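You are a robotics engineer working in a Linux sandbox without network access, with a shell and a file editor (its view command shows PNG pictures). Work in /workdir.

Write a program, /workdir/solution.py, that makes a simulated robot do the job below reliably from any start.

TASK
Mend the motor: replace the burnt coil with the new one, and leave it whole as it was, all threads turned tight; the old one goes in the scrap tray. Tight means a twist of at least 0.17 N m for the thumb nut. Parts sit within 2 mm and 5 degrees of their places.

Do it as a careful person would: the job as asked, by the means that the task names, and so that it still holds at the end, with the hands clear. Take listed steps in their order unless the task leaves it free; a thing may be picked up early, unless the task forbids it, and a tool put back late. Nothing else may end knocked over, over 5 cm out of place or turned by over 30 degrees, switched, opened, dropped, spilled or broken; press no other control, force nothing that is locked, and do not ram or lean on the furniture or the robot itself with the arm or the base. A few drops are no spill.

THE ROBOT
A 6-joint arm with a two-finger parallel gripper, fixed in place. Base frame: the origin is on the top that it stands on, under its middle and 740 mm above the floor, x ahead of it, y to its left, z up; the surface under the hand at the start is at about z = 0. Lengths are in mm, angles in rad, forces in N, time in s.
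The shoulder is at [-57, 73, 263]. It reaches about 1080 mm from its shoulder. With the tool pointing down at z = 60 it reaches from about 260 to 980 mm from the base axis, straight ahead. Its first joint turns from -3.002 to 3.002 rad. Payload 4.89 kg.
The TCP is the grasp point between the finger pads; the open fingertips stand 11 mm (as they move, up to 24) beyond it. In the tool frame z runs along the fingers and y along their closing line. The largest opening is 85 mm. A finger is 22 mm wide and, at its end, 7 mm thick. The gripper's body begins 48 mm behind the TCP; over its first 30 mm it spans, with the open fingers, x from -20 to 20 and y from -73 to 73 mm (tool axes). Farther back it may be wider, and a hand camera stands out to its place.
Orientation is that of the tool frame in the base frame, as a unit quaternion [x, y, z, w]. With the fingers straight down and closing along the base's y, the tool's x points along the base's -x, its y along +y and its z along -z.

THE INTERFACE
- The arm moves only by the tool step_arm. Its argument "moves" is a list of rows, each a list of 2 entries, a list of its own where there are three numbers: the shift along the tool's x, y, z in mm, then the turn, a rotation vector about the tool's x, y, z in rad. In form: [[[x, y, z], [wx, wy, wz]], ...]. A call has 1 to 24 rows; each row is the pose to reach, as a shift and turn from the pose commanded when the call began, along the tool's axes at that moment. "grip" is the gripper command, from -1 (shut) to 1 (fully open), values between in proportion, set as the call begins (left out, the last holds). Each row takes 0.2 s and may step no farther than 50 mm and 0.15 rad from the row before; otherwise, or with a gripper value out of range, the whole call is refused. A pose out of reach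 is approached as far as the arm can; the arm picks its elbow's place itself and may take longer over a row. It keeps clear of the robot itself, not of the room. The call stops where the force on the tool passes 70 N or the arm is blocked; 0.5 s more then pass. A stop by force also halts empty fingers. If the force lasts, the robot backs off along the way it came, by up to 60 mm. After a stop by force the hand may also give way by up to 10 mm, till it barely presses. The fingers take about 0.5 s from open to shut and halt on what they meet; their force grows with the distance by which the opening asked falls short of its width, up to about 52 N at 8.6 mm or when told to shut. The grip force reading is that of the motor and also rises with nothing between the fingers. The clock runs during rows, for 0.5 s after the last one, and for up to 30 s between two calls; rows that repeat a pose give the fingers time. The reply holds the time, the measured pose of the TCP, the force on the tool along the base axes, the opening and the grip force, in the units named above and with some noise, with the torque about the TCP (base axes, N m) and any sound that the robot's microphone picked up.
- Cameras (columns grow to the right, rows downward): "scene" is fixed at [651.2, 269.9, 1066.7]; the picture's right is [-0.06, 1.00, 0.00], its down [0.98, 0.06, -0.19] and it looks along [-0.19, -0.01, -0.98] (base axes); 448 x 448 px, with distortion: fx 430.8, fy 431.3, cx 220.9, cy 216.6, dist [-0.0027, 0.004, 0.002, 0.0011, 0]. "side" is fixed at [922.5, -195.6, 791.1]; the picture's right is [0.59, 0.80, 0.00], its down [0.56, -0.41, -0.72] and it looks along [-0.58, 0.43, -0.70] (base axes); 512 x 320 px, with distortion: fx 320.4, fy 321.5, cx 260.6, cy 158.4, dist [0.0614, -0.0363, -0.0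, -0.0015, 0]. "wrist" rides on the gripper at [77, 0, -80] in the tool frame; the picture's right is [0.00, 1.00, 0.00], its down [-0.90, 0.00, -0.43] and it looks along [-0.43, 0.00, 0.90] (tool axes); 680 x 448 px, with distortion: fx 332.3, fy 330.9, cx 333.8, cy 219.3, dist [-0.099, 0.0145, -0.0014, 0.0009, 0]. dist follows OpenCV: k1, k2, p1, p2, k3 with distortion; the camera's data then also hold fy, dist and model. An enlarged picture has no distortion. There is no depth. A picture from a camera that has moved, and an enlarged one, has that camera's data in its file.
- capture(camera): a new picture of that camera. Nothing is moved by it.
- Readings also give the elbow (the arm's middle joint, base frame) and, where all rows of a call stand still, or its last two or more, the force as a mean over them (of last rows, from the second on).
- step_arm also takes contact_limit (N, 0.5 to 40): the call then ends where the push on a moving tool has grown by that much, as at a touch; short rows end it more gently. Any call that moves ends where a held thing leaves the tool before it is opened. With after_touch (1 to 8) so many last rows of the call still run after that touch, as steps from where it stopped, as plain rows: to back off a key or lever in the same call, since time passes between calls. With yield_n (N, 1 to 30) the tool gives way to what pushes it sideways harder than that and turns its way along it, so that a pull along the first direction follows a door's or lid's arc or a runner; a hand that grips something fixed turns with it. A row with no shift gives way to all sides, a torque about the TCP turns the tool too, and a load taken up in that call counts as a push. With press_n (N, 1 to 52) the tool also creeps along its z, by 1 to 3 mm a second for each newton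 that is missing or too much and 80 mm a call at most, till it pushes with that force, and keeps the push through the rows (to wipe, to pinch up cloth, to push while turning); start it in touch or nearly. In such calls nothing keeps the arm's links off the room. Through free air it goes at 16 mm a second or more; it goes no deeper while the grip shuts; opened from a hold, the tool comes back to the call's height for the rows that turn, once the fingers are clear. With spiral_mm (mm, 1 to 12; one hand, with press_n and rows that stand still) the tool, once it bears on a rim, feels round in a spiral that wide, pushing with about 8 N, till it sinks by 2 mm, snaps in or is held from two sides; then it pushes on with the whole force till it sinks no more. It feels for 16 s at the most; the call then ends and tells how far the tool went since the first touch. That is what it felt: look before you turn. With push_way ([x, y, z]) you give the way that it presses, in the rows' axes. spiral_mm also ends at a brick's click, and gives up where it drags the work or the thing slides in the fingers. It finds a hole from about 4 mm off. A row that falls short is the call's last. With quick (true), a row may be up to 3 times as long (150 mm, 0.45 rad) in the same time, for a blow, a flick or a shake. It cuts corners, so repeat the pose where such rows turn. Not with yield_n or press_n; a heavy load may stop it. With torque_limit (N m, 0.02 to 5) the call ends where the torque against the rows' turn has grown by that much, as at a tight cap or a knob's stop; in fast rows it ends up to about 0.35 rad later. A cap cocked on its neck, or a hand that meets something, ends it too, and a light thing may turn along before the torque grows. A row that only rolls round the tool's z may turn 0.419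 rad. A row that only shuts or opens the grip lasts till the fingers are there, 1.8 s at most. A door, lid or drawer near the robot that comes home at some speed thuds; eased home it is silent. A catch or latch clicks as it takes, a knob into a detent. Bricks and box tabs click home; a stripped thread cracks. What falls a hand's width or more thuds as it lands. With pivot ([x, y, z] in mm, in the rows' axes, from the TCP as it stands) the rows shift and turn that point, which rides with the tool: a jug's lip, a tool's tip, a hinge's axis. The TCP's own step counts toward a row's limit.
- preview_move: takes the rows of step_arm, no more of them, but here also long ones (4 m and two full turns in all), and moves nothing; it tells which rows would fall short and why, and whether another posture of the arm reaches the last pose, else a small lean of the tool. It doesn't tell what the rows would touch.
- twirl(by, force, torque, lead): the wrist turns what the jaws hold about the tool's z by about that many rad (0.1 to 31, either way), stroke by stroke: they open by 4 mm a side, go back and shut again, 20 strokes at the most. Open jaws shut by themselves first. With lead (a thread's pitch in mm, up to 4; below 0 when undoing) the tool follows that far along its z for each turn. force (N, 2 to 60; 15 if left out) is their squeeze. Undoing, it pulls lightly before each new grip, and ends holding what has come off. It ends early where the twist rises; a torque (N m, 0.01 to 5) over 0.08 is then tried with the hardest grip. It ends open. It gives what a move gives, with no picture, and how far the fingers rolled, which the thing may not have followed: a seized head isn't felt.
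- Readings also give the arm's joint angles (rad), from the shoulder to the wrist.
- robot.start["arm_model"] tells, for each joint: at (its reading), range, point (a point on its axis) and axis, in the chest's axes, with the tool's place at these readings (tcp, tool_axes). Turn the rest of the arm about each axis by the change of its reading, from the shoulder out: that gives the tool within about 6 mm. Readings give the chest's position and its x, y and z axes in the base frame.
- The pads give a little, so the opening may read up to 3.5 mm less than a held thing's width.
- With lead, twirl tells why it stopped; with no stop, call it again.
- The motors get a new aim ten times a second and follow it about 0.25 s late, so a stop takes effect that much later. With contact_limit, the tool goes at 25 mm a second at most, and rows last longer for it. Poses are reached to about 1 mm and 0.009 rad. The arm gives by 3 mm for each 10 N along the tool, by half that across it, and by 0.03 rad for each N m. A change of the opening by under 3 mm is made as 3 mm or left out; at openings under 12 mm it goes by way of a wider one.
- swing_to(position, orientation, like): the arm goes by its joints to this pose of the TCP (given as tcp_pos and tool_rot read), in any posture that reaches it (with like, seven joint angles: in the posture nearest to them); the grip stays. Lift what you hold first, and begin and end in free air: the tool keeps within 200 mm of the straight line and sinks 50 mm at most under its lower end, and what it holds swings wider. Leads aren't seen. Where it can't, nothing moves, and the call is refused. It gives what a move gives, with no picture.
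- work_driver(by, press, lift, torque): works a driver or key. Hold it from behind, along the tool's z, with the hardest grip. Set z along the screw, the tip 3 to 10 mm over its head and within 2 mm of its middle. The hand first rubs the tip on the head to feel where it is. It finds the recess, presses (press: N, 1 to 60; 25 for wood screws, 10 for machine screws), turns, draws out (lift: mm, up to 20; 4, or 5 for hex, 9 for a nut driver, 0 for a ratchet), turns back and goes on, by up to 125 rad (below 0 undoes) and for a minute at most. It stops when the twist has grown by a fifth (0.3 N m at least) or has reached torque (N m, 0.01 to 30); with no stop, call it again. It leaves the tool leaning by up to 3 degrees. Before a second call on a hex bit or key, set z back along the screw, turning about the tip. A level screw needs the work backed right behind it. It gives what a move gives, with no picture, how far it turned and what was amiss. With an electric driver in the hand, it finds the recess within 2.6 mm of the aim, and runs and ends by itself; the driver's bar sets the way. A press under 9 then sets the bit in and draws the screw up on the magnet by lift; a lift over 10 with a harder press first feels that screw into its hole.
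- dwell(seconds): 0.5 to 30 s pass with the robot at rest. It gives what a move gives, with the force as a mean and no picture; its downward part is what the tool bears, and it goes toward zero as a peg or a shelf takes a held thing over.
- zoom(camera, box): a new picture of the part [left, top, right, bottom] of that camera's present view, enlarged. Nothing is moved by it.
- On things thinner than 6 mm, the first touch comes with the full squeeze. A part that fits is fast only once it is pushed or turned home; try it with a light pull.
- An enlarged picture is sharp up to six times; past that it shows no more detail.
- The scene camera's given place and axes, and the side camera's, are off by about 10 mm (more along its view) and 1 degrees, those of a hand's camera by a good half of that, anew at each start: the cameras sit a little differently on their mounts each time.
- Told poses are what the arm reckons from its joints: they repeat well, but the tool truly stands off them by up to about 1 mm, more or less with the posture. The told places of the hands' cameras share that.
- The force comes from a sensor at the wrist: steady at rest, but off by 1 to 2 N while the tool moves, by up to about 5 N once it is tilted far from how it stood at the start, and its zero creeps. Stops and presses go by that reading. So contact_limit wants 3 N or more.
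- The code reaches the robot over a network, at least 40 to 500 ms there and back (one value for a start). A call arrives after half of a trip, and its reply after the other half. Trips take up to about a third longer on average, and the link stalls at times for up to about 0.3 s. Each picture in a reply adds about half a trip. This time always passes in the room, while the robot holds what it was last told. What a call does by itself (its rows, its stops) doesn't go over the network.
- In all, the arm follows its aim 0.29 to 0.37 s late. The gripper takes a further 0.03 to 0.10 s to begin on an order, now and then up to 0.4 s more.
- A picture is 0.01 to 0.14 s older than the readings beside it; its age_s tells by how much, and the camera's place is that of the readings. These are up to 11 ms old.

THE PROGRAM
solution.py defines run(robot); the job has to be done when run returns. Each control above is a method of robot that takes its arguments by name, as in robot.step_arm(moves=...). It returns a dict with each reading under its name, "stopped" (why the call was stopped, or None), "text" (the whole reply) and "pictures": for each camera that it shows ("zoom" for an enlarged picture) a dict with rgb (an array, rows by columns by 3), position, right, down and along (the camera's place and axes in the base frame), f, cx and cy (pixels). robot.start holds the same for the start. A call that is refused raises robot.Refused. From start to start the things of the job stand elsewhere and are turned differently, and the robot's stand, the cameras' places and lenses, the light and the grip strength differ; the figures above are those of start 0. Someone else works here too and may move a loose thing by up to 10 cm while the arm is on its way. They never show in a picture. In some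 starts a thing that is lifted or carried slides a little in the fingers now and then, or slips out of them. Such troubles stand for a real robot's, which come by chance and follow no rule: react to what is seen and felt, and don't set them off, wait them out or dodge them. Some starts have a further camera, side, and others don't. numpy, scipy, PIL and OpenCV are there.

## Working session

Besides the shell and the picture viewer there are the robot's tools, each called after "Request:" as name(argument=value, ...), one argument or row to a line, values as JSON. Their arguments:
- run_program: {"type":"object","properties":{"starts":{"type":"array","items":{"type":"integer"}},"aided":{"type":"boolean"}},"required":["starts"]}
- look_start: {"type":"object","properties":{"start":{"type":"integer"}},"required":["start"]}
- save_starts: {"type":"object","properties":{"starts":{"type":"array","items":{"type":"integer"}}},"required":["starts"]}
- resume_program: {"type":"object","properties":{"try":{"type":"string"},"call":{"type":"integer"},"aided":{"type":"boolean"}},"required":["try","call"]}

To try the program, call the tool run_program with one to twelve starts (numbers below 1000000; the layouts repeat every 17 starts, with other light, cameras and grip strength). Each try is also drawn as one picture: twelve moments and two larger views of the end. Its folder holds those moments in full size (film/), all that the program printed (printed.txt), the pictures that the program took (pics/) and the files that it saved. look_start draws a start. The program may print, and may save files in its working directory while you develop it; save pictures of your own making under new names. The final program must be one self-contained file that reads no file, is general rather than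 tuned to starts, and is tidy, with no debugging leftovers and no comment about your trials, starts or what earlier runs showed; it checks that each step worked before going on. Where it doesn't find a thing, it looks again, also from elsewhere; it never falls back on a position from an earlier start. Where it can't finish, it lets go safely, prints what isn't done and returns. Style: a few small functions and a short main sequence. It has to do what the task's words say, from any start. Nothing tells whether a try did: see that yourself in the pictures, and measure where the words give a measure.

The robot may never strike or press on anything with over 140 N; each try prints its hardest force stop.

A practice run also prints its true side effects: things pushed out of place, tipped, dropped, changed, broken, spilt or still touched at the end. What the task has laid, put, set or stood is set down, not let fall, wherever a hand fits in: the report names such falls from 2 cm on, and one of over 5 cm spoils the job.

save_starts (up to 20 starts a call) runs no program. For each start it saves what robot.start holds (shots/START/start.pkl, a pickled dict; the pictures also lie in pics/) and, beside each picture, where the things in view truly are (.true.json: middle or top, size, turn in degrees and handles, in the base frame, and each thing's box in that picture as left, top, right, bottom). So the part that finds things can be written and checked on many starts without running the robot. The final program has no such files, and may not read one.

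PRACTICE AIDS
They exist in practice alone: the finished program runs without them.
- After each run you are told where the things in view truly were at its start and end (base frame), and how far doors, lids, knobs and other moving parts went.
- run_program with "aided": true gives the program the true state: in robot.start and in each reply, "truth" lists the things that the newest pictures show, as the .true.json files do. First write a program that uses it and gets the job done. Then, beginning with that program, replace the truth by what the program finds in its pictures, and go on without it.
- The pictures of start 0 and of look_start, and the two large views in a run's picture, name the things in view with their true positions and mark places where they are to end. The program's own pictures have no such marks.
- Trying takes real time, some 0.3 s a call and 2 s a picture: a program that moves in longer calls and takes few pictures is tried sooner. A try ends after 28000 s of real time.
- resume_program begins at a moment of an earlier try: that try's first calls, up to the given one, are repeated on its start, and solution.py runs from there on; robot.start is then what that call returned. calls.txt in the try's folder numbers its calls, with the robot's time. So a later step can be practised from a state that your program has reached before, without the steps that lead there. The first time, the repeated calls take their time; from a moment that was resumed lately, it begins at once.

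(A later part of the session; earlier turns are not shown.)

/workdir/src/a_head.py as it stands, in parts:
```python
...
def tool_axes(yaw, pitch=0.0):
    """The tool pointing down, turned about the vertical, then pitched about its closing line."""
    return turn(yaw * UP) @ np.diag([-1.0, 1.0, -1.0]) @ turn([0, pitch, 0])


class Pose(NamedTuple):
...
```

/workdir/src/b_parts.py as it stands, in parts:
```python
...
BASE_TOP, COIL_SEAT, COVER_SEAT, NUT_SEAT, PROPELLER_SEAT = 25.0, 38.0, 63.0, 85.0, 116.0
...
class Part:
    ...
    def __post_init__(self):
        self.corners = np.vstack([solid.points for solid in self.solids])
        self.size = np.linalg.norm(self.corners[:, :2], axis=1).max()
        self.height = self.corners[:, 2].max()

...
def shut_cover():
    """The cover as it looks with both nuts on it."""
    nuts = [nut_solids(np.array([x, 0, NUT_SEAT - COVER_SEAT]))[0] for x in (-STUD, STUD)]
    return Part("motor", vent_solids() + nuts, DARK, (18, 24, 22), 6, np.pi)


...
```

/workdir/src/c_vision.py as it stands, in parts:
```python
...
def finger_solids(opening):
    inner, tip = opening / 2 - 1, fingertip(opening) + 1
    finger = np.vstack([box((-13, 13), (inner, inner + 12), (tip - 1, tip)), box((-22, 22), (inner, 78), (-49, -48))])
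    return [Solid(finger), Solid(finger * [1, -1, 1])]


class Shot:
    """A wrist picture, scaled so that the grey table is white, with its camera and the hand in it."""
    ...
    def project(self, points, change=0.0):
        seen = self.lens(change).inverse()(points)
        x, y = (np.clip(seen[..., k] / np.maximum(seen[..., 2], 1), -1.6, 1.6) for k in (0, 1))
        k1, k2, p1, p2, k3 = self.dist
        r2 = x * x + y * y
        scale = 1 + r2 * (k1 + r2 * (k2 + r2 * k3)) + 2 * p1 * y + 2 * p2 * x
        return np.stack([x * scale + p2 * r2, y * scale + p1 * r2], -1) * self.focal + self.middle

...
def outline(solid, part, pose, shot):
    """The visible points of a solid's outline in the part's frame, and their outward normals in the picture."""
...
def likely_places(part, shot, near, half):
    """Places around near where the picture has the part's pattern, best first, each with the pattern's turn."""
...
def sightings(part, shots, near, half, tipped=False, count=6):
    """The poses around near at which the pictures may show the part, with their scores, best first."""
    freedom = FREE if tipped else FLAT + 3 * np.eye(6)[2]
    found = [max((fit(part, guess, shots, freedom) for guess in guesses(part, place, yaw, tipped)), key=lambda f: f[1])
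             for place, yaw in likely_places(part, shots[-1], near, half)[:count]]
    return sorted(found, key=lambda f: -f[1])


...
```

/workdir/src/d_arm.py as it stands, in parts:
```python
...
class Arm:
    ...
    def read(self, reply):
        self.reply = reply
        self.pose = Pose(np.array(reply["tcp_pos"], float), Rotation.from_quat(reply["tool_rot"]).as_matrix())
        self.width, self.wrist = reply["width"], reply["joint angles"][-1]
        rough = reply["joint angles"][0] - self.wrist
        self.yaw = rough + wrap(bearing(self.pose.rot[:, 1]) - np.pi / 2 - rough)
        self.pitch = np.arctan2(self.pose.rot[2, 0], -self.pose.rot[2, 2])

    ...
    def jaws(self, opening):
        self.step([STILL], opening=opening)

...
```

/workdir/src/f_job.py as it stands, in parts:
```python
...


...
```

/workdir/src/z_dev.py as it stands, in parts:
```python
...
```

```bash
    """Points over the fingers, the gripper's body, the camera and the wrist, in the tool's frame."""
    tip, inner = fingertip(opening), opening / 2
    fingers = [(x, side * y, z) for x in (-11, 0, 11) for side in (-1, 1)
               for z, outer in ((tip, 7), (tip - 10, 9), (tip - 20, 12), (tip - 35, 24), (-48, 31), (-75, 31))
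               for y in (inner, inner + outer / 2, inner + outer)]
    palm = [(x, y, -48) for x in (-20, 0, 20) for y in np.arange(-40, 41, 10)]
    camera = [(x, y, z) for x in (50, 65, 80, 95) for y in (-24, -8, 8, 24) for z in (-66, -100)]
    wrist = [radius * heading(a) + z * UP for a in np.arange(12) * np.pi / 6
             for radius, z in ((40, -80), (42, -120), (45, -160), (55, -210), (60, -260), (60, -310))]
    return np.array(fingers + palm + camera + wrist, float)


class Bench:
    """What is known of the things on the table, and the skills that need it."""

    def __init__(self, robot):
        self.arm = Arm(robot)
        self.propeller, self.cover, self.nuts = propeller(), cover(), [thumb_nut(), thumb_nut()]
        self.old_coil, self.new_coil, self.tray = burnt_coil(), new_coil(), scrap_tray()
        self.parts = [self.propeller, self.cover, *self.nuts, self.old_coil, self.new_coil, self.tray]
        self.motor, self.motor_solids = None, motor_solids()
        self.table = None    # the latest map of the bare table
        self.blocked = []    # grasps at which the hand met something unseen

    # -- finding

    def wide_views(self, part):
        """Pictures in which to seek a part, each with the middle and reach of the search."""
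        if part.pose:
            for yaw in (0.0, np.pi / 2, -np.pi / 2):
                yield self.arm.look_from(part.pose.pos, 320, yaw), part.pose.pos, 160
        for x, y, height, yaw in LOOKOUTS:
            yield self.arm.look_from((x, y), height, yaw), level((x, y)) + 50 * heading(yaw), 420

    def is_other(self, part, pose):
        """Whether this is where the part's twin is."""
        return any(other is not part and other.name == part.name and other.pose
                   and np.linalg.norm(other.pose(8 * UP) - pose(8 * UP)) < 12 for other in self.parts)

    def examine(self, part, place, yaw=0.0):
        """The part's pose from two close pictures, if it is at about this place."""
        height = CLEAR + max(0.0, place[2] - 20) * (part is self.propeller)
        shots = [self.arm.look_from(place + 60 * heading(yaw + np.pi / 2), height + 50, yaw),
                 self.arm.look_from(place, height, yaw)]
        for pose, score in sightings(part, shots, place, 25, tipped=part is not self.tray, count=2):
            if score > SURE and pose(part.corners)[:, 2].min() > -4 and not self.is_other(part, pose):
                if pose.tilt < 0.06 and abs(pose.pos[2]) < 3:
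                    pose = fit(part, upright(level(pose.pos), pose.yaw), shots, FLAT, (3, 2))[0]
                return pose

    def leads(self, part):
        """Places worth a close look, each with the yaw from which it was seen."""
        if part.pose:
            yield level(part.pose.pos, max(0.0, part.pose(part.corners)[:, 2].min())), 0.0
        for shot, middle, half in self.wide_views(part):
            found = sightings(part, [shot], level(middle), half, tipped=bool(part.pose) and part is not self.tray)
            if part.home and part.pose:
                for height in {BASE_TOP, part.home.pos[2]}:
                    found += sightings(part, [shot], level(self.motor.pos, height), 70, tipped=True, count=3)
            found = [f for f in found if f[1] > SURE - 0.1 and not self.is_other(part, f[0])]
            for pose, _ in sorted(found, key=lambda f: -f[1])[:2]:
                low = max(0.0, pose(part.corners)[:, 2].min())
                yield level(pose(part.height / 2 * UP), low), self.arm.yaw

    def find(self, part):
        for place, yaw in self.leads(part):
            pose = self.examine(part, place, yaw)
            if pose:
                part.pose = pose
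                return pose
        raise Mishap(f"the {part.name} was not found")

    # -- room

    def gap(self, points, but):
        """How near these points come to the table, the motor or a part other than but."""
        things = [(self.motor, self.motor_solids)] + [(p.pose, p.solids) for p in self.parts if p.pose and p is not but]
        return min(solid.gap(pose.inverse()(points)) for pose, solids in things for solid in solids)

    def map_table(self):
        side = self.motor.pos + [30, -150, 0]
        self.table = bare_table(self.arm.look_from(side, 340), side + [100, 0, 0], 330, 5)

    def free_spots(self, part):
        """Places to stand a part on, best first: near the motor, in easy reach and with room all round."""
        points, room = self.table
        for other in self.parts:
            if other.pose and other is not part:
                room = np.minimum(room, np.linalg.norm((points - other.pose.pos)[:, :2], axis=1) - other.size)
        to_motor = np.linalg.norm((points - self.motor.pos)[:, :2], axis=1)
        usable = (room > part.size + 15) & (to_motor > 130) & (np.linalg.norm(points, axis=1) > 385)
        cost = to_motor - 2 * np.minimum(room - part.size, 45)
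        for point, *_ in self.blocked:
            usable &= np.linalg.norm((points - point)[:, :2], axis=1) > 40
        return points[usable][np.argsort(cost[usable])]

    # -- taking

    def grasps(self, part, pose):
        """Ways to take a part across its waist, as (cost, TCP, yaw, pitch).
        One that lies askew is taken so that pitching the tool will stand it up, or at least lay it on its side."""
        if np.sin(pose.tilt) > 0.1:
            yaws = bearing(pose.axis) + np.pi * np.arange(-1, 2)
        elif part.period:
            yaws = wrap(pose.yaw - (part.home.yaw if part is self.propeller else 0), part.period) + np.arange(-4, 5) * np.pi / 6
        else:
            yaws = np.arange(-8, 9) * np.pi / 12
        for yaw in (y for y in yaws if abs(y) < 2.3):
            lean = np.arctan2(pose.axis @ heading(yaw), pose.axis[2])
            for pitch in [lean, *np.arange(PITCH_RANGE[0], PITCH_RANGE[1] + 0.01, 0.05)]:
                slant = wrap(lean - pitch)
                after = self.release_pitch(slant)[1]
                if not PITCH_RANGE[0] <= pitch <= PITCH_RANGE[1] or after > 0.3:
                    continue
                down, waist = tool_axes(yaw, pitch)[:, 2], pose(part.waist * UP)
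                pos = waist - (part.grip - part.waist) * down
                lowest = Pose(pos, tool_axes(yaw, pitch))(hand_points(part.width)[:18])[:, 2].min()
                pos = pos - down * max(0.0, 1.5 - lowest) / np.cos(pitch)
                cost = 40 * (abs(slant) > 0.03) + 10 * abs(slant) + 60 * after + 2 * abs(yaw - yaws[len(yaws) // 2])
                yield cost, pos, yaw, pitch

    @staticmethod
    def release_pitch(slant):
        """For a part whose axis stands at this angle to the tool's: the pitch at which to set it down,
        and how far it then is from standing or, failing that, from lying on its side."""
        for stand in (0.0, np.copysign(np.pi / 2, slant)):
            pitch = np.clip(stand - slant, *PITCH_RANGE)
            if abs(slant + pitch - stand) < 0.3:
                break
        return pitch, abs(slant + pitch - stand)

    def best_grasp(self, part, pose):
        points, ranked = hand_points(part.width + 14), []
        for cost, pos, yaw, pitch in self.grasps(part, pose):
            gap = self.gap(Pose(pos, tool_axes(yaw, pitch))(points), but=part)
            cost += 8 * max(0.0, 8 - gap) * (not part.mounted) + 200 * (gap < -1)
            cost += sum(100 * (apart(pos, p) < 20 and abs(wrap(yaw - y, np.pi)) < 0.5) for p, y in self.blocked)
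            if apart(pos - 250 * tool_axes(yaw, pitch)[:, 2], ZERO) > 325:
                ranked.append((cost, pos, yaw, pitch))
        for _, pos, yaw, pitch in sorted(ranked, key=lambda g: g[0])[:40]:
            if self.arm.reaches(pos, yaw, pitch):
                return pos, yaw, pitch
        raise Mishap(f"the {part.name} is out of reach")

    def close_on(self, part, pose):
        """Shuts the fingers on a part that has this pose, and notes how it sits in them."""
        arm = self.arm
        arm.jaws(0)
        if abs(arm.width - part.width) > 4:
            raise Mishap(f"the fingers missed the {part.name}")
        hold = arm.pose.inverse() @ pose
        arm.load, arm.hold = part, hold.nudged(np.r_[0, -hold(part.waist * UP)[1], 0, ZERO])
        arm.hold_seen = self.see_hold(arm.hold)

    def see_hold(self, guess):
        shot = self.arm.look()
        pose, score = fit(self.arm.load, shot.tool @ guess, [shot], np.array([5, 5, 5, 0.1, 0.1, 0.1]),
                          (14, 10, 7, 5, 3, 2, 2))
        return shot.tool.inverse() @ pose if score > SURE - 0.15 else None

    def check_hold(self):
        """Follows a part that has slid in the fingers."""
        arm = self.arm
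        seen = self.see_hold(arm.hold_seen or arm.hold)
        if not seen or not arm.hold_seen:
            return
        slide = seen @ arm.hold_seen.inverse()
        twist = rotvec(slide.rot) * [1, 1, bool(arm.load.period)]
        waist = arm.hold(arm.load.waist * UP)
        if np.linalg.norm(slide(waist) - waist) > 1.2 or np.linalg.norm(twist) > 0.035:
            print(f"The {arm.load.name} has slid in the fingers.")
            arm.hold, arm.hold_seen = slide @ arm.hold, seen

    def pick_up(self, part):
        """Finds a loose part, takes it and lifts it a little."""
        arm, pose = self.arm, self.find(part)
        pos, yaw, pitch = self.best_grasp(part, pose)
        back = -tool_axes(yaw, pitch)[:, 2]
        arm.travel(pos + 45 * back, yaw, pitch, opening=part.width + 16)
        seen, score = fit(part, pose, [arm.look()], FLAT, (6, 4, 3, 2, 2))
        if score < SURE - 0.1 or apart(seen.pos, pose.pos) > 3:
            raise Mishap(f"the {part.name} has been moved")
        pos = pos + seen.pos - pose.pos
        if arm.move(pos, yaw, pitch, stride=3, contact_limit=5) and np.linalg.norm(arm.pose.pos - pos) > 2.5:
            self.blocked.append((pos, yaw))
            raise Mishap(f"the hand met something on its way to the {part.name}")
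        self.close_on(part, seen)
        arm.rise(pos[2] + 12, stride=5)

    @property
    def slant(self):
        """The angle between the held part's axis and the tool's, about the closing line."""
        axis = self.arm.hold.axis
        return np.arctan2(-axis[0], -axis[2])

    def fetch(self, part):
        """Gets a loose part into the fingers in line with the tool, standing it up first if need be."""
        for _ in range(4):
            self.pick_up(part)
            if abs(self.slant) < 0.1:
                return
            self.park()
        raise Mishap(f"the {part.name} could not be stood up")

    # -- setting down

    def tool_for(self, foot, yaw, pitch):
        """The TCP that puts the held part's foot at this place."""
        return foot - tool_axes(yaw, pitch) @ self.arm.hold.pos

    def height_for(self, lowest, pitch):
        """The TCP's height that puts the lowest point of the held part at this height."""
        return lowest - (self.arm.hold(self.arm.load.corners) @ tool_axes(0, pitch).T)[:, 2].min()

    def carry(self, place, yaw, pitch=0.0):
        """Takes the held part to over place, clear of the motor if the way leads past it."""
        way = np.linspace(self.arm.aim.pos, place, 30)
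        near = min(apart(point, self.motor.pos) for point in way) < self.arm.load.size + 90
        lowest = (SHAFT_TOP + 8 + 17 * self.propeller.mounted) if near else 55
        height = max(self.height_for(lowest, p) for p in (self.arm.pitch, 0.0, pitch))
        self.arm.travel(level(self.tool_for(place, yaw, pitch), height), yaw, pitch, over=height)

    def set_down(self, place, yaw, pitch):
        """Lowers the held part from over place till it rests there, and lets it go."""
        arm, part = self.arm, self.arm.load
        pos = level(self.tool_for(place, yaw, pitch), self.height_for(place[2], pitch))
        if arm.aim.pos[2] > pos[2] + 60:
            arm.move(pos + 55 * UP, yaw, pitch)
        if not arm.move(pos + 10 * UP, yaw, pitch, stride=5, contact_limit=6):
            arm.move(pos - 12 * UP, yaw, pitch, stride=1.5, contact_limit=4)
        if arm.pose.pos[2] > pos[2] + 12:
            self.blocked.append((pos, yaw))
            raise Mishap(f"something is in the way of the {part.name}")
        arm.let_go(part.width + 18)
        arm.move(arm.aim.pos - 45 * arm.aim.axis, yaw, pitch, stride=15)

    def park(self):
        """Sets the held part down on a free spot, as upright as the tool can turn it."""
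        arm, part = self.arm, self.arm.load
        pitch = self.release_pitch(self.slant)[0]
        points, yaws = hand_points(part.width + 18), [0.0, 0.8, -0.8, 1.57, -1.57, 2.2, -2.2]
        choices = [(spot, yaw) for spot in self.free_spots(part)[::7][:60] for yaw in yaws]
        for spot, yaw in choices:
            pos = level(self.tool_for(spot, yaw, pitch), self.height_for(0, pitch))
            roomy = apart(pos - 250 * tool_axes(yaw, pitch)[:, 2], ZERO) > 360
            if roomy and self.gap(Pose(pos, tool_axes(yaw, pitch))(points), but=part) > 15 and arm.reaches(pos, yaw, pitch):
                self.carry(spot, yaw, pitch)
                return self.set_down(spot, yaw, pitch)
        raise Mishap(f"there is no free spot for the {part.name}")


E
cat > src/f_job.py <<'E'
# ---------------------------------------------------------------- the job

TIGHT = 0.3   # N m, with a margin over the 0.17 that the task asks for


def locate_motor(bench):
    """Finds the motor by its propeller. Two opposite views cancel the error of the camera's mount."""
    arm, part = bench.arm, bench.propeller
    for shot, middle, half in bench.wide_views(part):
        for pose, score in sightings(part, [shot], level(middle, PROPELLER_SEAT), half, count=3)[:1]:
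            if score < 0.4:
                continue
            shots = [arm.look_from(pose.pos, 300, yaw) for yaw in (np.pi / 2, -np.pi / 2)]
            views = [sightings(part, [s], level(pose.pos, PROPELLER_SEAT), 40, count=1)[0][0] for s in shots]
            pose = upright(level((views[0].pos + views[1].pos) / 2, PROPELLER_SEAT), views[0].yaw)
            pose, score = fit(part, pose, shots, FLAT, (30, 22, 16, 12, 9, 6, 4, 3, 2, 2), calibrate=True)
            if score > 0.8:
                part.home, part.pose, part.mounted = pose, pose, True
                bench.motor = upright(level(pose.pos))
                return
            arm.mount[:] = 0
    raise Mishap("the motor was not found")


def measure_motor(bench):
    """Measures the motor, and the camera's mount with it, on the cover's holes and nuts."""
    arm, part, place = bench.arm, shut_cover(), level(bench.motor.pos, COVER_SEAT)
    shots = [arm.look_from(place + [0, side, 0], height, yaw) for side, height, yaw in
             ((-70, 270, 0.0), (70, 270, 0.0), (0, CLEAR, np.pi / 2), (0, CLEAR, -np.pi / 2))]
    pose = sightings(part, shots[-1:], place, 10, count=1)[0][0]
    pose, score = fit(part, upright(place, wrap(pose.yaw, np.pi)), shots, FLAT, (9, 6, 5, 4, 3, 2, 2), calibrate=True)
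    if score < 0.7:
        raise Mishap("the motor's cover was not made out")
    motor = bench.motor = upright(level(pose.pos), pose.yaw)
    seats = {bench.cover: COVER_SEAT * UP, bench.old_coil: COIL_SEAT * UP, bench.new_coil: COIL_SEAT * UP,
             bench.nuts[0]: (-STUD, 0, NUT_SEAT), bench.nuts[1]: (STUD, 0, NUT_SEAT)}
    for part, seat in seats.items():
        part.home = motor @ upright(seat)
        if part is not bench.new_coil:
            part.pose, part.mounted = part.home, True
    bench.propeller.home = upright(motor(PROPELLER_SEAT * UP), bench.propeller.home.yaw)


def straddle(bench, part, foot):
    """Brings the open fingers down round a part on the motor whose foot is at this height."""
    arm, pos, yaw = bench.arm, level(part.home.pos, foot + part.grip), bench.motor.yaw
    arm.travel(pos + 30 * UP, yaw, opening=part.width + 16)
    if arm.move(pos, yaw, stride=3, contact_limit=6) and arm.pose.pos[2] > pos[2] + 2.5:
        raise Mishap(f"the hand met something on its way to the {part.name}")


def is_fast(arm):
    """Tries the gripped part with a light pull; if it resists, goes back."""
    start = arm.aim.pos
    if arm.move(start + 5 * UP, stride=1, contact_limit=5):
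        arm.move(start)
        return True
    return False


def stroke(arm, part, angle):
    """Takes a new grip on a nut and turns it by this angle, at most the wrist's whole range."""
    if abs(arm.wrist + angle) > WRIST_END + 0.01:
        arm.jaws(part.width + 12)
        arm.roll(-np.copysign(WRIST_END, angle) - arm.wrist)
    arm.jaws(0)
    if abs(arm.width - part.width) > 4:
        raise Mishap(f"the fingers missed the {part.name}")
    return arm.roll(angle, screw=arm.aim.pos[2] < THREAD_TOP + part.grip or angle > 0, torque_limit=0.6 if angle < 0 else 0.15)


def unscrew(arm, nut):
    for count in range(14):
        stroke(arm, nut, -2 * WRIST_END)
        if count >= 7:
            start = arm.aim.pos
            if not is_fast(arm):
                return arm.move(start)
    raise Mishap("a thumb nut does not come off")


def take_out(bench, part):
    """Lifts a part off the motor or, if it has been dropped since, takes it from where it lies."""
    if not part.mounted:
        return bench.pick_up(part)
    arm, pose = bench.arm, part.home
    straddle(bench, part, pose.pos[2])
    if part in bench.nuts:
        unscrew(arm, part)
        pose = upright(level(arm.pose.pos, arm.pose.pos[2] - part.grip))
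    bench.close_on(part, pose)
    part.mounted = False
    clear = STUD_TOP if part in bench.nuts else SHAFT_TOP
    arm.rise(bench.height_for(clear + 5, 0), stride=6)


def remove(bench, part):
    if not bench.arm.load:
        bench.map_table()
        take_out(bench, part)
    bench.park()


def scrap_old_coil(bench):
    arm, coil, tray = bench.arm, bench.old_coil, bench.tray
    bench.find(tray)
    if coil.mounted:
        take_out(bench, coil)
    else:
        bench.fetch(coil)
    for _ in range(3):
        bench.carry(tray.pose.pos, 0.0)
        arm.rise(CLEAR)
        pose, score = sightings(tray, [arm.look(past_load=True)], tray.pose.pos, 110, count=1)[0]
        if score < SURE or apart(pose.pos, tray.pose.pos) < 10:
            break
        tray.pose = upright(level(pose.pos), pose.yaw)
    bench.set_down(level(tray.pose.pos, TRAY_FLOOR), 0.0, 0.0)
    inside = bench.find(tray).inverse()(bench.find(coil)(20 * UP))
    if abs(inside[0]) > 50 or abs(inside[1]) > 36:
        raise Mishap("the burnt coil is not in the scrap tray")


def insert(bench, part, rim, seat):
    """Fetches a part and lowers it onto the motor. Its foot may catch at the height rim, and is to end at seat."""
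    arm, home = bench.arm, part.home
    bench.map_table()
    bench.fetch(part)

    def pose_for(height):
        yaw = wrap(home.yaw - (tool_axes(0) @ arm.hold.rot)[1, 0] * 0 - Pose(ZERO, tool_axes(0) @ arm.hold.rot).yaw, part.period) if part.period else home.yaw
        pitch = -bench.slant if abs(bench.slant) > 0.02 else 0.0
        return bench.tool_for(level(home.pos, height), yaw, pitch), yaw, pitch

    bench.carry(home.pos, pose_for(rim)[1])
    top = STUD_TOP if part in bench.nuts else SHAFT_TOP
    arm.move(*pose_for(top + 6))
    bench.check_hold()
    if abs(bench.slant) > 0.12:
        raise Mishap(f"the {part.name} sits askew in the fingers")
    arm.move(*pose_for(top + 4))
    arm.move(*pose_for(rim + 5), stride=4, contact_limit=8)
    for _ in range(4):
        arm.move(*pose_for(seat - 2), stride=1.5, contact_limit=6)
        foot = (arm.pose @ arm.hold).pos[2]
        if foot < seat + 2:
            return
        if foot > rim - 2.5:
            arm.step([STILL] * 3, press_n=6, spiral_mm=3)
            home = upright((arm.pose @ arm.hold).pos, home.yaw)
    raise Mishap(f"the {part.name} does not go into its place")


def confirm_seated(bench, part):
    """Lets go of a part on the motor and sees that it sits in its place."""
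    bench.arm.let_go(part.width + 16)
    pose = bench.examine(part, part.home.pos)
    if not pose or np.linalg.norm(pose.pos - part.home.pos) > 1.8 or pose.tilt > 0.06:
        part.pose = pose or part.pose
        raise Mishap(f"the {part.name} does not sit in its place")
    part.pose, part.mounted = part.home, True


def fit_new_coil(bench):
    insert(bench, bench.new_coil, 44, COIL_SEAT)
    confirm_seated(bench, bench.new_coil)


def fit_cover(bench):
    insert(bench, bench.cover, SHAFT_TOP - 19, COVER_SEAT)
    confirm_seated(bench, bench.cover)


def fit_nut(bench, nut):
    """Starts a nut on its stud and runs it down to just short of the cover."""
    arm = bench.arm
    insert(bench, nut, STUD_TOP, THREAD_TOP)
    arm.load, nut.pose = None, upright(level(nut.home.pos, THREAD_TOP))
    first = WRIST_END - arm.wrist
    arm.roll(first, screw=True)
    arm.jaws(nut.width + 12)
    arm.move(level(nut.home.pos, THREAD_TOP + nut.grip - 0.4))
    stroke(arm, nut, 2 * WRIST_END)
    if not is_fast(arm):
        arm.jaws(nut.width + 12)
        raise Mishap("a thumb nut has not taken its thread")
    nut.pose, nut.mounted = nut.home, True
    for angle in np.full(5, (33 - first - 2 * WRIST_END) / 5):
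        if stroke(arm, nut, angle):
            break
    arm.jaws(nut.width + 12)
    arm.roll(-arm.wrist)


def tighten(bench, nut, torque):
    """Turns a nut on till it resists with this torque; tells how far it turned."""
    arm, turned = bench.arm, 0.0
    straddle(bench, nut, NUT_SEAT)
    for _ in range(5):
        arm.roll(-WRIST_END - arm.wrist)
        zero, start = arm.reply["ft_torque"][2], arm.wrist
        arm.jaws(0)
        if abs(arm.width - nut.width) > 4:
            raise Mishap("the fingers missed a thumb nut")
        twist = 0.0
        if arm.roll(2 * WRIST_END - 1, screw=True, stride=0.1, torque_limit=0.08):
            while twist < torque and arm.wrist < WRIST_END:
                arm.step([(ZERO, 0.03 * UP), (ZERO, 0.03 * UP)])
                twist = arm.reply["ft_torque"][2] - zero
        turned += arm.wrist - start
        arm.jaws(nut.width + 12)
        if twist >= torque:
            arm.roll(-arm.wrist)
            return turned
    raise Mishap("a thumb nut does not get tight")


def tighten_nuts(bench):
    for nut in bench.nuts:
        tighten(bench, nut, 0.1)
    for nut in bench.nuts:
        tighten(bench, nut, TIGHT)
    for _ in range(3):
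        if max([tighten(bench, nut, TIGHT) for nut in bench.nuts]) < 0.4:
            return
    raise Mishap("the thumb nuts do not stay tight")


def fit_propeller(bench):
    arm, part = bench.arm, bench.propeller
    insert(bench, part, SHAFT_TOP, PROPELLER_SEAT + 1.5)
    arm.let_go(part.width + 16)
    top = level(part.home.pos, PROPELLER_SEAT + part.height + fingertip(0))
    arm.rise(top[2] + 12)
    arm.jaws(0)
    arm.move(top - 3 * UP, stride=1.5, contact_limit=4)
    for force in (25, 38, 52):
        arm.step([STILL] * 8, press_n=force)
        if "snap" in arm.reply["text"]:
            break
    arm.rise(top[2] + 15)
    confirm_seated(bench, part)


def tidy_up(bench):
    """After a mishap: backs out, and sets down whatever is still held."""
    arm = bench.arm
    if arm.load:
        if apart(arm.pose.pos, bench.motor.pos) < 70:
            arm.rise(bench.height_for(SHAFT_TOP + 8, arm.pitch), stride=6)
        bench.check_hold()
        bench.park()
    else:
        arm.jaws(max(arm.width + 10, 40))
        arm.move(arm.aim.pos - 40 * arm.aim.axis, arm.yaw, arm.pitch, stride=10)
    arm.rise(CLEAR)


def attempt(bench, step, *args):
    """Does a step, and again after a mishap; tells whether it got done."""
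    for count in range(7):
        try:
            if count:
                tidy_up(bench)
            step(bench, *args)
            return True
        except (Mishap, bench.arm.robot.Refused) as mishap:
            print(f"Trouble: {mishap}.")
    return False


def plan(bench):
    return [("finding the motor", locate_motor),
            ("taking off the propeller", remove, bench.propeller),
            ("measuring the motor", measure_motor),
            *[("taking off a thumb nut", remove, nut) for nut in bench.nuts],
            ("taking off the cover", remove, bench.cover),
            ("scrapping the burnt coil", scrap_old_coil),
            ("fitting the new coil", fit_new_coil),
            ("fitting the cover", fit_cover),
            *[("fitting a thumb nut", fit_nut, nut) for nut in bench.nuts],
            ("tightening the thumb nuts", tighten_nuts),
            ("fitting the propeller", fit_propeller)]


def run(robot):
    bench = Bench(robot)
    steps = plan(bench)
    while steps and attempt(bench, *steps[0][1:]):
        steps.pop(0)
    if steps:
        attempt(bench, tidy_up)
        print("Not done: " + "; ".join(step[0] for step in steps) + ".")
    else:
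        print("The motor is mended.")
E
cat > src/z_dev.py <<'E'


# ================= development hooks =================
import pickle, time, functools
np.set_printoptions(suppress=True, precision=2, linewidth=200)
_log = open('log.txt', 'w', buffering=1)
_state = {'t': 0.0, 'calls': 0, 'truth': [], 'bench': None}
def _say(*a): print('%6.1f #%d' % (_state['t'], _state['calls']), *a, file=_log)
_print = print
def print(*a, **k):
    if not k: _say('PRINT', *a)
    _print(*a, **k)
def _show(p): return 'None' if p is None else '%s tilt %.1f yaw %.1f' % (p.pos, np.degrees(p.tilt), np.degrees(p.yaw))
class _Robot:
    def __init__(s, r): s._r = r; s.start = r.start; s.Refused = r.Refused
    def __getattr__(s, name):
        f = getattr(s._r, name)
        def g(**k):
            _state['calls'] += 1
            assert _state['t'] < 2600 and _state['calls'] < 3000, 'watchdog'
            r = f(**k)
            _state['t'] = r.get('t', _state['t'])
            if name == 'step_arm':
                heard = [l for l in r['text'].split('\n') if 'heard' in l or 'spiral' in l or 'felt' in l or 'sank' in l]
                _say('   step', len(k['moves']), {a: (round(b, 2) if isinstance(b, float) else b) for a, b in k.items() if a != 'moves'}, r['tcp_pos'], 'j6', r['joint angles'][-1], 'F', r['ft_force'], 'Tz', r['ft_torque'][2], 'w', r['width'], (r['stopped'] or '')[:70], heard or '')
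            if name == 'capture':
                _state['truth'] = r.get('truth', []); _state['pic'] = r['pictures']['wrist']
            return r
        return g
def _truth(name):
    return ' | '.join('%s tilt %s yaw %s z %s' % (t.get('centre'), t.get('tilt'), t.get('yaw'), t.get('foot_top_z')) for t in _state['truth'] if name.split()[-1] in t['name'] and (name.split()[-1] != 'coil' or name in t['name']))
_shots = []
_look = Arm.look
def _look2(self, *a, **k):
    s = _look(self, *a, **k); s.call = _state['calls']
    _shots.append(dict(call=s.call, cam={k: v for k, v in _state['pic'].items() if k != 'rgb'}, tool=tuple(s.tool), width=self.width, mount=self.mount.copy(), truth=_state['truth'], load=self.load and self.load.name, hold=self.load and tuple(self.hold)))
    return s
Arm.look = _look2
_sightings = sightings
def sightings(part, shots, *a, **k):
    r = _sightings(part, shots, *a, **k)
    _say('  sight', part.name, [s.call for s in shots], '; '.join('%s %.2f' % (_show(p), s) for p, s in r[:3]))
    return r
_fit = fit
def fit(*a, **k):
    r = _fit(*a, **k); _state['score'] = r[1]
    if k.get('calibrate'): _say('  calib', _show(r[0]), round(r[1], 2), a[2][0].mount[:3], np.degrees(a[2][0].mount[3:]))
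    return r
def _wrap(owner, name, post):
    f = owner[name] if isinstance(owner, dict) else getattr(owner, name)
    @functools.wraps(f)
    def g(*a, **k):
        r = f(*a, **k); post(r, *a); return r
    if isinstance(owner, dict): owner[name] = g
    else: setattr(owner, name, g)
_wrap(Bench, 'examine', lambda r, b, part, *a: _say(' examine', part.name, _show(r), 'TRUE', _truth(part.name)))
_wrap(Bench, 'see_hold', lambda r, b, g: _say(' hold', b.arm.load.name, 'seen', r and (r.pos, np.degrees(rotvec(r.rot @ b.arm.hold.rot.T))), 'sc %.2f' % _state['score'], 'model', b.arm.hold.pos, 'world', _show(b.arm.pose @ b.arm.hold), 'TRUE', _truth(b.arm.load.name)))
_wrap(Bench, 'best_grasp', lambda r, b, part, pose: _say(' grasp', part.name, r[0], np.degrees(r[1:])))
_wrap(globals(), 'tighten', lambda r, b, n, t: _say(' tighten', t, 'turned', round(r, 2)))
_attempt = attempt
def attempt(bench, step, *args):
    _state['bench'] = bench
    _say('STEP', step.__name__, *[a.name for a in args])
    try: return _attempt(bench, step, *args)
    finally: pickle.dump(_shots, open('shots.pkl', 'wb'))
_run = run
def run(robot):
    _run(_Robot(robot))
    if _state['bench'] and 'truth' in robot.start:
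        arm = _state['bench'].arm; arm.look()
        for n in ('propeller', 'nut', 'cover', 'new coil', 'rotor'): _say('END', n, _truth(n))
E
cat > mk.sh <<'E'
#!/bin/bash
cd /workdir; cat src/[a-f]_*.py > solution.py
[ "$1" = final ] || cat src/z_dev.py $1 >> solution.py
python3 -m pyflakes solution.py 2>/dev/null; python3 -c "import runpy,os; os.chdir('/tmp'); runpy.run_path('/workdir/solution.py')"; wc -l solution.py; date
E
chmod +x mk.sh; ./mk.sh
```

```text
1142 solution.py
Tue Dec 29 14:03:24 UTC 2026
```

```bash
cd /workdir; python3 - <<'E'
s=open('src/f_job.py').read()
s=s.replace("part.width + 12","LOOSE").replace("nut.width + 12","LOOSE")
s=s.replace("TIGHT = 0.3 ","LOOSE = 34.0  # the opening at which the fingers turn freely between a nut and the shaft\nTIGHT = 0.3 ")
s=s.replace("    straddle(bench, nut, NUT_SEAT)\n    for _","    straddle(bench, nut, NUT_SEAT)\n    arm.jaws(LOOSE)\n    for _")
s=s.replace("home.yaw - (tool_axes(0) @ arm.hold.rot)[1, 0] * 0 - Pose","home.yaw - Pose")
open('src/f_job.py','w').write(s)
E
./mk.sh
```

```text
1144 solution.py
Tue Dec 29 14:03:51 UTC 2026
```

Request:
run_program(
  starts=[2],
  aided=true,
)

```text
start 2: the program ran to its end; ended at 169 s after 101 calls; force stops 0; side effects: none; picture: runs/020_start2/film.png
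truly, at the start (base frame, mm): new coil middle [558.0, 229.0, 20.0], turned 166.0 degrees; motor cover middle [400.0, 200.0, 81.0], turned 0.0 degrees; thumb nut middle [354.0, 200.0, 93.0], turned 0.0 degrees; thumb nut middle [446.0, 200.0, 93.0], turned 0.0 degrees; fan propeller middle [399.0, 214.0, 134.0], turned 0.0 degrees; burnt coil middle [400.0, 200.0, 58.0], turned 0.0 degrees; motor scrap top [695.0, 152.0, 4.0], turned 11.0 degrees; rotor stand middle [590.0, 310.0, 8.0], turned 0.0 degrees
truly, at the end (base frame, mm): motor rotor middle [400.0, 200.0, 86.0], turned 0.0 degrees; new coil middle [558.0, 229.0, 20.0], turned 166.0 degrees; motor cover middle [400.0, 200.0, 81.0], turned 0.0 degrees; thumb nut middle [354.0, 200.0, 93.0], turned 0.0 degrees; thumb nut middle [446.0, 200.0, 93.0], turned 0.0 degrees; fan propeller middle [419.0, 30.0, 18.0], turned 0.0 degrees; burnt coil middle [400.0, 200.0, 58.0], turned 0.0 degrees; motor scrap top [695.0, 152.0, 4.0], turned 11.0 degrees; rotor stand middle [590.0, 310.0, 8.0], turned 0.0 degrees; fan motor leaflet middle [333.0, 497.0, 133.0], turned 14.0 degrees; scrap tray middle [695.0, 152.0, 13.0], turned 11.0 degrees; pivot block middle [260.0, -120.0, 15.0], turned -14.0 degrees
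Trouble: the motor's cover was not made out.
Trouble: the motor's cover was not made out.
Trouble: the motor's cover was not made out.
Trouble: the motor's cover was not made out.
Trouble: the motor's cover was not made out.
Trouble: the motor's cover was not made out.
Trouble: the motor's cover was not made out.
Not done: measuring the motor; taking off a thumb nut; taking off a thumb nut; taking off the cover; scrapping the burnt coil; fitting the new coil; fitting the cover; fitting a thumb nut; fitting a thumb nut; tightening the thumb nuts; fitting the propeller.
```

```bash
cd /workdir; grep -v '   step' runs/020*/log.txt | cut -c1-260 | head -120
```

```text
   0.0 #0 STEP locate_motor
   3.5 #2   sight propeller [2] [398.14 200.35 121.15] tilt 0.0 yaw -30.3 0.99; [570.8  173.46 115.72] tilt 0.0 yaw 23.0 0.17; [436.01 117.45 115.77] tilt 0.0 yaw -43.0 0.16
  12.4 #7   sight propeller [4] [397.96 200.75 120.91] tilt 0.0 yaw -30.3 0.99
  12.4 #7   sight propeller [7] [403.5  199.12 120.84] tilt 0.0 yaw -30.4 0.97
  12.4 #7   calib [400.7  199.94 116.  ] tilt 0.0 yaw -30.3 0.99 [-1.34 -3.93  4.08] [-0.23 -0.29 -0.11]
  12.4 #7 STEP remove propeller
  22.9 #13  hold propeller seen (array([-0.67,  0.81, 43.33]), array([ 0.36,  0.3 , -0.04])) sc 0.87 model [-0.58  0.   42.8 ] world [400.69 199.6  116.  ] tilt 0.0 yaw -30.3 TRUE [399.0, 214.0, 134.0] tilt 0 yaw 0.0 z [115.0, 153.0]
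  37.6 #22 STEP measure_motor
  53.0 #32   sight motor [32] [400.57 198.54  58.04] tilt 0.0 yaw 59.7 0.45
  53.0 #32   calib [400.64 200.08  63.  ] tilt 0.0 yaw 60.0 0.51 [-1.91 -3.15  2.59] [-0.16 -0.1  -0.34]
  53.0 #32 PRINT Trouble: the motor's cover was not made out.
  71.9 #43   sight motor [43] [400.84 198.    58.29] tilt 0.0 yaw 59.9 0.45
  71.9 #43   calib [400.69 200.    63.  ] tilt 0.0 yaw 60.0 0.51 [-1.92 -3.64  2.33] [-0.28 -0.13 -0.36]
  71.9 #43 PRINT Trouble: the motor's cover was not made out.
  90.8 #54   sight motor [54] [400.79 197.77  57.86] tilt 0.0 yaw 60.0 0.45
  90.8 #54   calib [400.75 199.85  63.  ] tilt 0.0 yaw 60.0 0.51 [-1.94 -3.84  2.39] [-0.33 -0.13 -0.32]
  90.8 #54 PRINT Trouble: the motor's cover was not made out.
 109.7 #65   sight motor [65] [400.48 197.93  58.1 ] tilt 0.0 yaw 59.9 0.45
 109.7 #65   calib [400.57 199.87  63.  ] tilt 0.0 yaw 60.0 0.51 [-1.83 -3.78  2.34] [-0.32 -0.13 -0.36]
 109.7 #65 PRINT Trouble: the motor's cover was not made out.
 128.6 #76   sight motor [76] [390.76 195.47  40.02] tilt 0.0 yaw 89.7 0.21
 128.6 #76   calib [406.86 199.46  63.  ] tilt 0.0 yaw 86.0 0.08 [-6.29 -0.95 -6.23] [-0.57  0.16  0.26]
 128.6 #76 PRINT Trouble: the motor's cover was not made out.
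 147.4 #87   sight motor [87] [399.51 189.86  40.18] tilt 0.0 yaw 125.0 0.12
 147.4 #87   calib [400.69 200.08  63.  ] tilt 0.0 yaw -60.0 0.51 [-2.21 -3.92  1.96] [-0.35 -0.06 -0.29]
 147.4 #87 PRINT Trouble: the motor's cover was not made out.
 166.3 #98   sight motor [98] [398.88 192.45  45.28] tilt 0.0 yaw 58.2 0.19
 166.3 #98   calib [400.81 199.97  63.  ] tilt 0.0 yaw 59.9 0.51 [-1.75 -3.74  2.26] [-0.29 -0.17 -0.24]
 166.3 #98 PRINT Trouble: the motor's cover was not made out.
 166.3 #98 STEP tidy_up
 169.3 #100 PRINT Not done: measuring the motor; taking off a thumb nut; taking off a thumb nut; taking off the cover; scrapping the burnt coil; fitting the new coil; fitting the cover; fitting a thumb nut; fitting a thumb nut; tightening the thumb nuts; fitti
 169.3 #101 END propeller [419.0, 30.0, 18.0] tilt 0 yaw 0.0 z [0.0, 36.0]
 169.3 #101 END nut [354.0, 200.0, 93.0] tilt 0 yaw 0.0 z [85.0, 101.0] | [446.0, 200.0, 93.0] tilt 0 yaw 0.0 z [85.0, 101.0]
 169.3 #101 END cover [400.0, 200.0, 81.0] tilt 0 yaw 0.0 z [63.0, 98.0]
 169.3 #101 END new coil [558.0, 229.0, 20.0] tilt 0 yaw 166.0 z [0.0, 40.0]
 169.3 #101 END rotor [400.0, 200.0, 86.0] tilt 0 yaw 0.0 z [37.0, 135.0] | [590.0, 310.0, 8.0] tilt 0 yaw 0.0 z [0.0, 16.0]
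```

```bash
cd /workdir; cat > dev/rep.py <<'E'
import sys,time,glob,pickle; sys.path.insert(0,'/workdir/dev')
exec(''.join(open(f).read() for f in sorted(glob.glob('/workdir/src/[a-f]_*.py'))))
np.set_printoptions(suppress=True, precision=2, linewidth=200)
def grid(ims,out,cols):
    H=max(i.shape[0] for i in ims); W=max(i.shape[1] for i in ims)
    ims=[cv2.cvtColor(i,cv2.COLOR_GRAY2RGB) if i.ndim==2 else i for i in ims]
    ims=[np.pad(i,((0,H-i.shape[0]),(0,W-i.shape[1]),(0,0))) for i in ims]
    while len(ims)%cols: ims.append(ims[0]*0)
    cv2.imwrite(out,np.vstack([np.hstack(ims[i:i+cols]) for i in range(0,len(ims),cols)])[...,::-1])
class Run:
    def __init__(s,name):
        s.dir=glob.glob('/workdir/runs/'+name+'*')[0] if not name.startswith('/') else name
        s.meta={m['call']:m for m in pickle.load(open(s.dir+'/shots.pkl','rb'))}
        s.files=dict(zip(sorted(s.meta),sorted([f for f in glob.glob(s.dir+'/pics/*_wrist.png') if '/000_' not in f],key=lambda f:int(f.split('/')[-1].split('_')[0]))))
    def shot(s,c,mount=None):
        m=s.meta[c]; p=dict(m['cam']); p['rgb']=cv2.imread(s.files[c])[...,::-1]
        sh=Shot(p,Pose(*m['tool']),finger_solids(m['width']),m['mount'].copy() if mount is None else mount); sh.meta=m; sh.raw=p['rgb']; return sh
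def draw(sh,part,pose,img=None,sc=2):
    img=cv2.resize(sh.raw,None,fx=sc,fy=sc,interpolation=cv2.INTER_CUBIC) if img is None else img
    for s in part.solids:
        P,N=outline(s,part,pose,sh)
        for u in sh.project(pose(P)): cv2.circle(img,tuple(((u+0.5)*sc-0.5).round().astype(int).tolist()),1,(255,0,255) if s.tint else (0,255,0),-1)
    return img
def crop(sh,part,pose,size=400,half=None):
    u=sh.project(pose(part.corners)); c=(u.min(0)+u.max(0))/2; h=half or max(np.ptp(u,axis=0))*0.65+4; sc=size/(2*h)
    A=np.array([[sc,0,size/2-c[0]*sc],[0,sc,size/2-c[1]*sc]]); img=cv2.warpAffine(sh.raw,A,(size,size),flags=cv2.INTER_CUBIC)
    for s in part.solids:
        P,N=outline(s,part,pose,sh)
        for v in sh.project(pose(P)): cv2.circle(img,tuple((A@np.r_[v,1]).round().astype(int).tolist()),1,(255,0,255) if s.tint else (0,255,0),-1)
    return img
def show(pose): return '%s tilt %.1f yaw %.1f'%(pose.pos.round(2),np.degrees(pose.tilt),np.degrees(pose.yaw))
E
python3 - <<'E'
import sys; sys.path.insert(0,'/workdir/dev')
from rep import *
R=Run('020'); sh=R.shot(32); K=shut_cover()
print(R.files[32])
for p,y in likely_places(K,sh,np.array([400.7,200,63]),10): print(p,np.degrees(y))
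for p,s in sightings(K,[sh],np.array([400.7,200,63]),10): print(show(p),s)
E
```

```text
/workdir/runs/020_start2/pics/040_wrist.png
[400.3 200.8  63. ] 29.634214967954133
[400.3 220.   63. ] 29.757753342225772
[400.3 179.2  63. ] -29.24782577610632
[435.1 198.4  63. ] 23.123551087913686
[435.1 222.4  63. ] -28.153329978775513
[366.7 222.4  63. ] 27.987779194166173
[400.58 198.56  58.09] tilt 0.0 yaw 59.7 0.445859872611465
[399.01 215.67  45.44] tilt 0.0 yaw 62.4 0.1935483870967742
[364.17 230.71  39.93] tilt 0.0 yaw 68.7 0.16129032258064516
[436.73 230.11  40.58] tilt 0.0 yaw 111.9 0.1346153846153846
[403.6  178.97  38.04] tilt 0.0 yaw 4.2 0.10810810810810811
[437.23 199.58  41.73] tilt 0.0 yaw 52.1 0.06578947368421052
```

```bash
cd /workdir; sed -i 's/self.corners = np.vstack(\[solid.points for solid in self.solids\])/self.corners = np.vstack([ZERO] + [solid.points for solid in self.solids])/' src/b_parts.py; ./mk.sh
```

```text
1144 solution.py
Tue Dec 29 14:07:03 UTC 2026
```

Request:
run_program(
  starts=[2],
  aided=true,
)

```text
start 2: the program ran to its end; ended at 430 s after 252 calls; force stops 0; side effects: none; picture: runs/021_start2/film.png
truly, at the start (base frame, mm): new coil middle [558.0, 229.0, 20.0], turned 166.0 degrees; motor cover middle [400.0, 200.0, 81.0], turned 0.0 degrees; thumb nut middle [354.0, 200.0, 93.0], turned 0.0 degrees; thumb nut middle [446.0, 200.0, 93.0], turned 0.0 degrees; fan propeller middle [399.0, 214.0, 134.0], turned 0.0 degrees; burnt coil middle [400.0, 200.0, 58.0], turned 0.0 degrees; motor scrap top [695.0, 152.0, 4.0], turned 11.0 degrees; rotor stand middle [590.0, 310.0, 8.0], turned 0.0 degrees
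truly, at the end (base frame, mm): motor rotor middle [400.0, 200.0, 86.0], turned 0.0 degrees; new coil middle [558.0, 229.0, 20.0], turned 166.0 degrees; motor cover middle [400.0, 200.0, 81.0], turned 0.0 degrees; thumb nut middle [440.0, 325.0, 8.0], turned -159.0 degrees; thumb nut middle [481.0, -11.0, 8.0], turned 170.0 degrees; fan propeller middle [420.0, 26.0, 18.0], turned -13.0 degrees; burnt coil middle [400.0, 200.0, 58.0], turned 0.0 degrees; motor scrap top [695.0, 152.0, 4.0], turned 11.0 degrees; scrap tray middle [695.0, 152.0, 13.0], turned 11.0 degrees; washer rest middle [760.0, -40.0, 7.0], turned -9.0 degrees; rotor stand middle [590.0, 310.0, 8.0], turned 0.0 degrees; pivot block middle [260.0, -120.0, 15.0], turned -14.0 degrees
Trouble: the thumb nut slipped out of the fingers.
Trouble: the fingers missed the thumb nut.
Trouble: the fingers missed the thumb nut.
Trouble: the thumb nut has been moved.
Trouble: the fingers missed the thumb nut.
Trouble: the thumb nut has been moved.
Trouble: the fingers missed the thumb nut.
Not done: taking off a thumb nut; taking off the cover; scrapping the burnt coil; fitting the new coil; fitting the cover; fitting a thumb nut; fitting a thumb nut; tightening the thumb nuts; fitting the propeller.
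```

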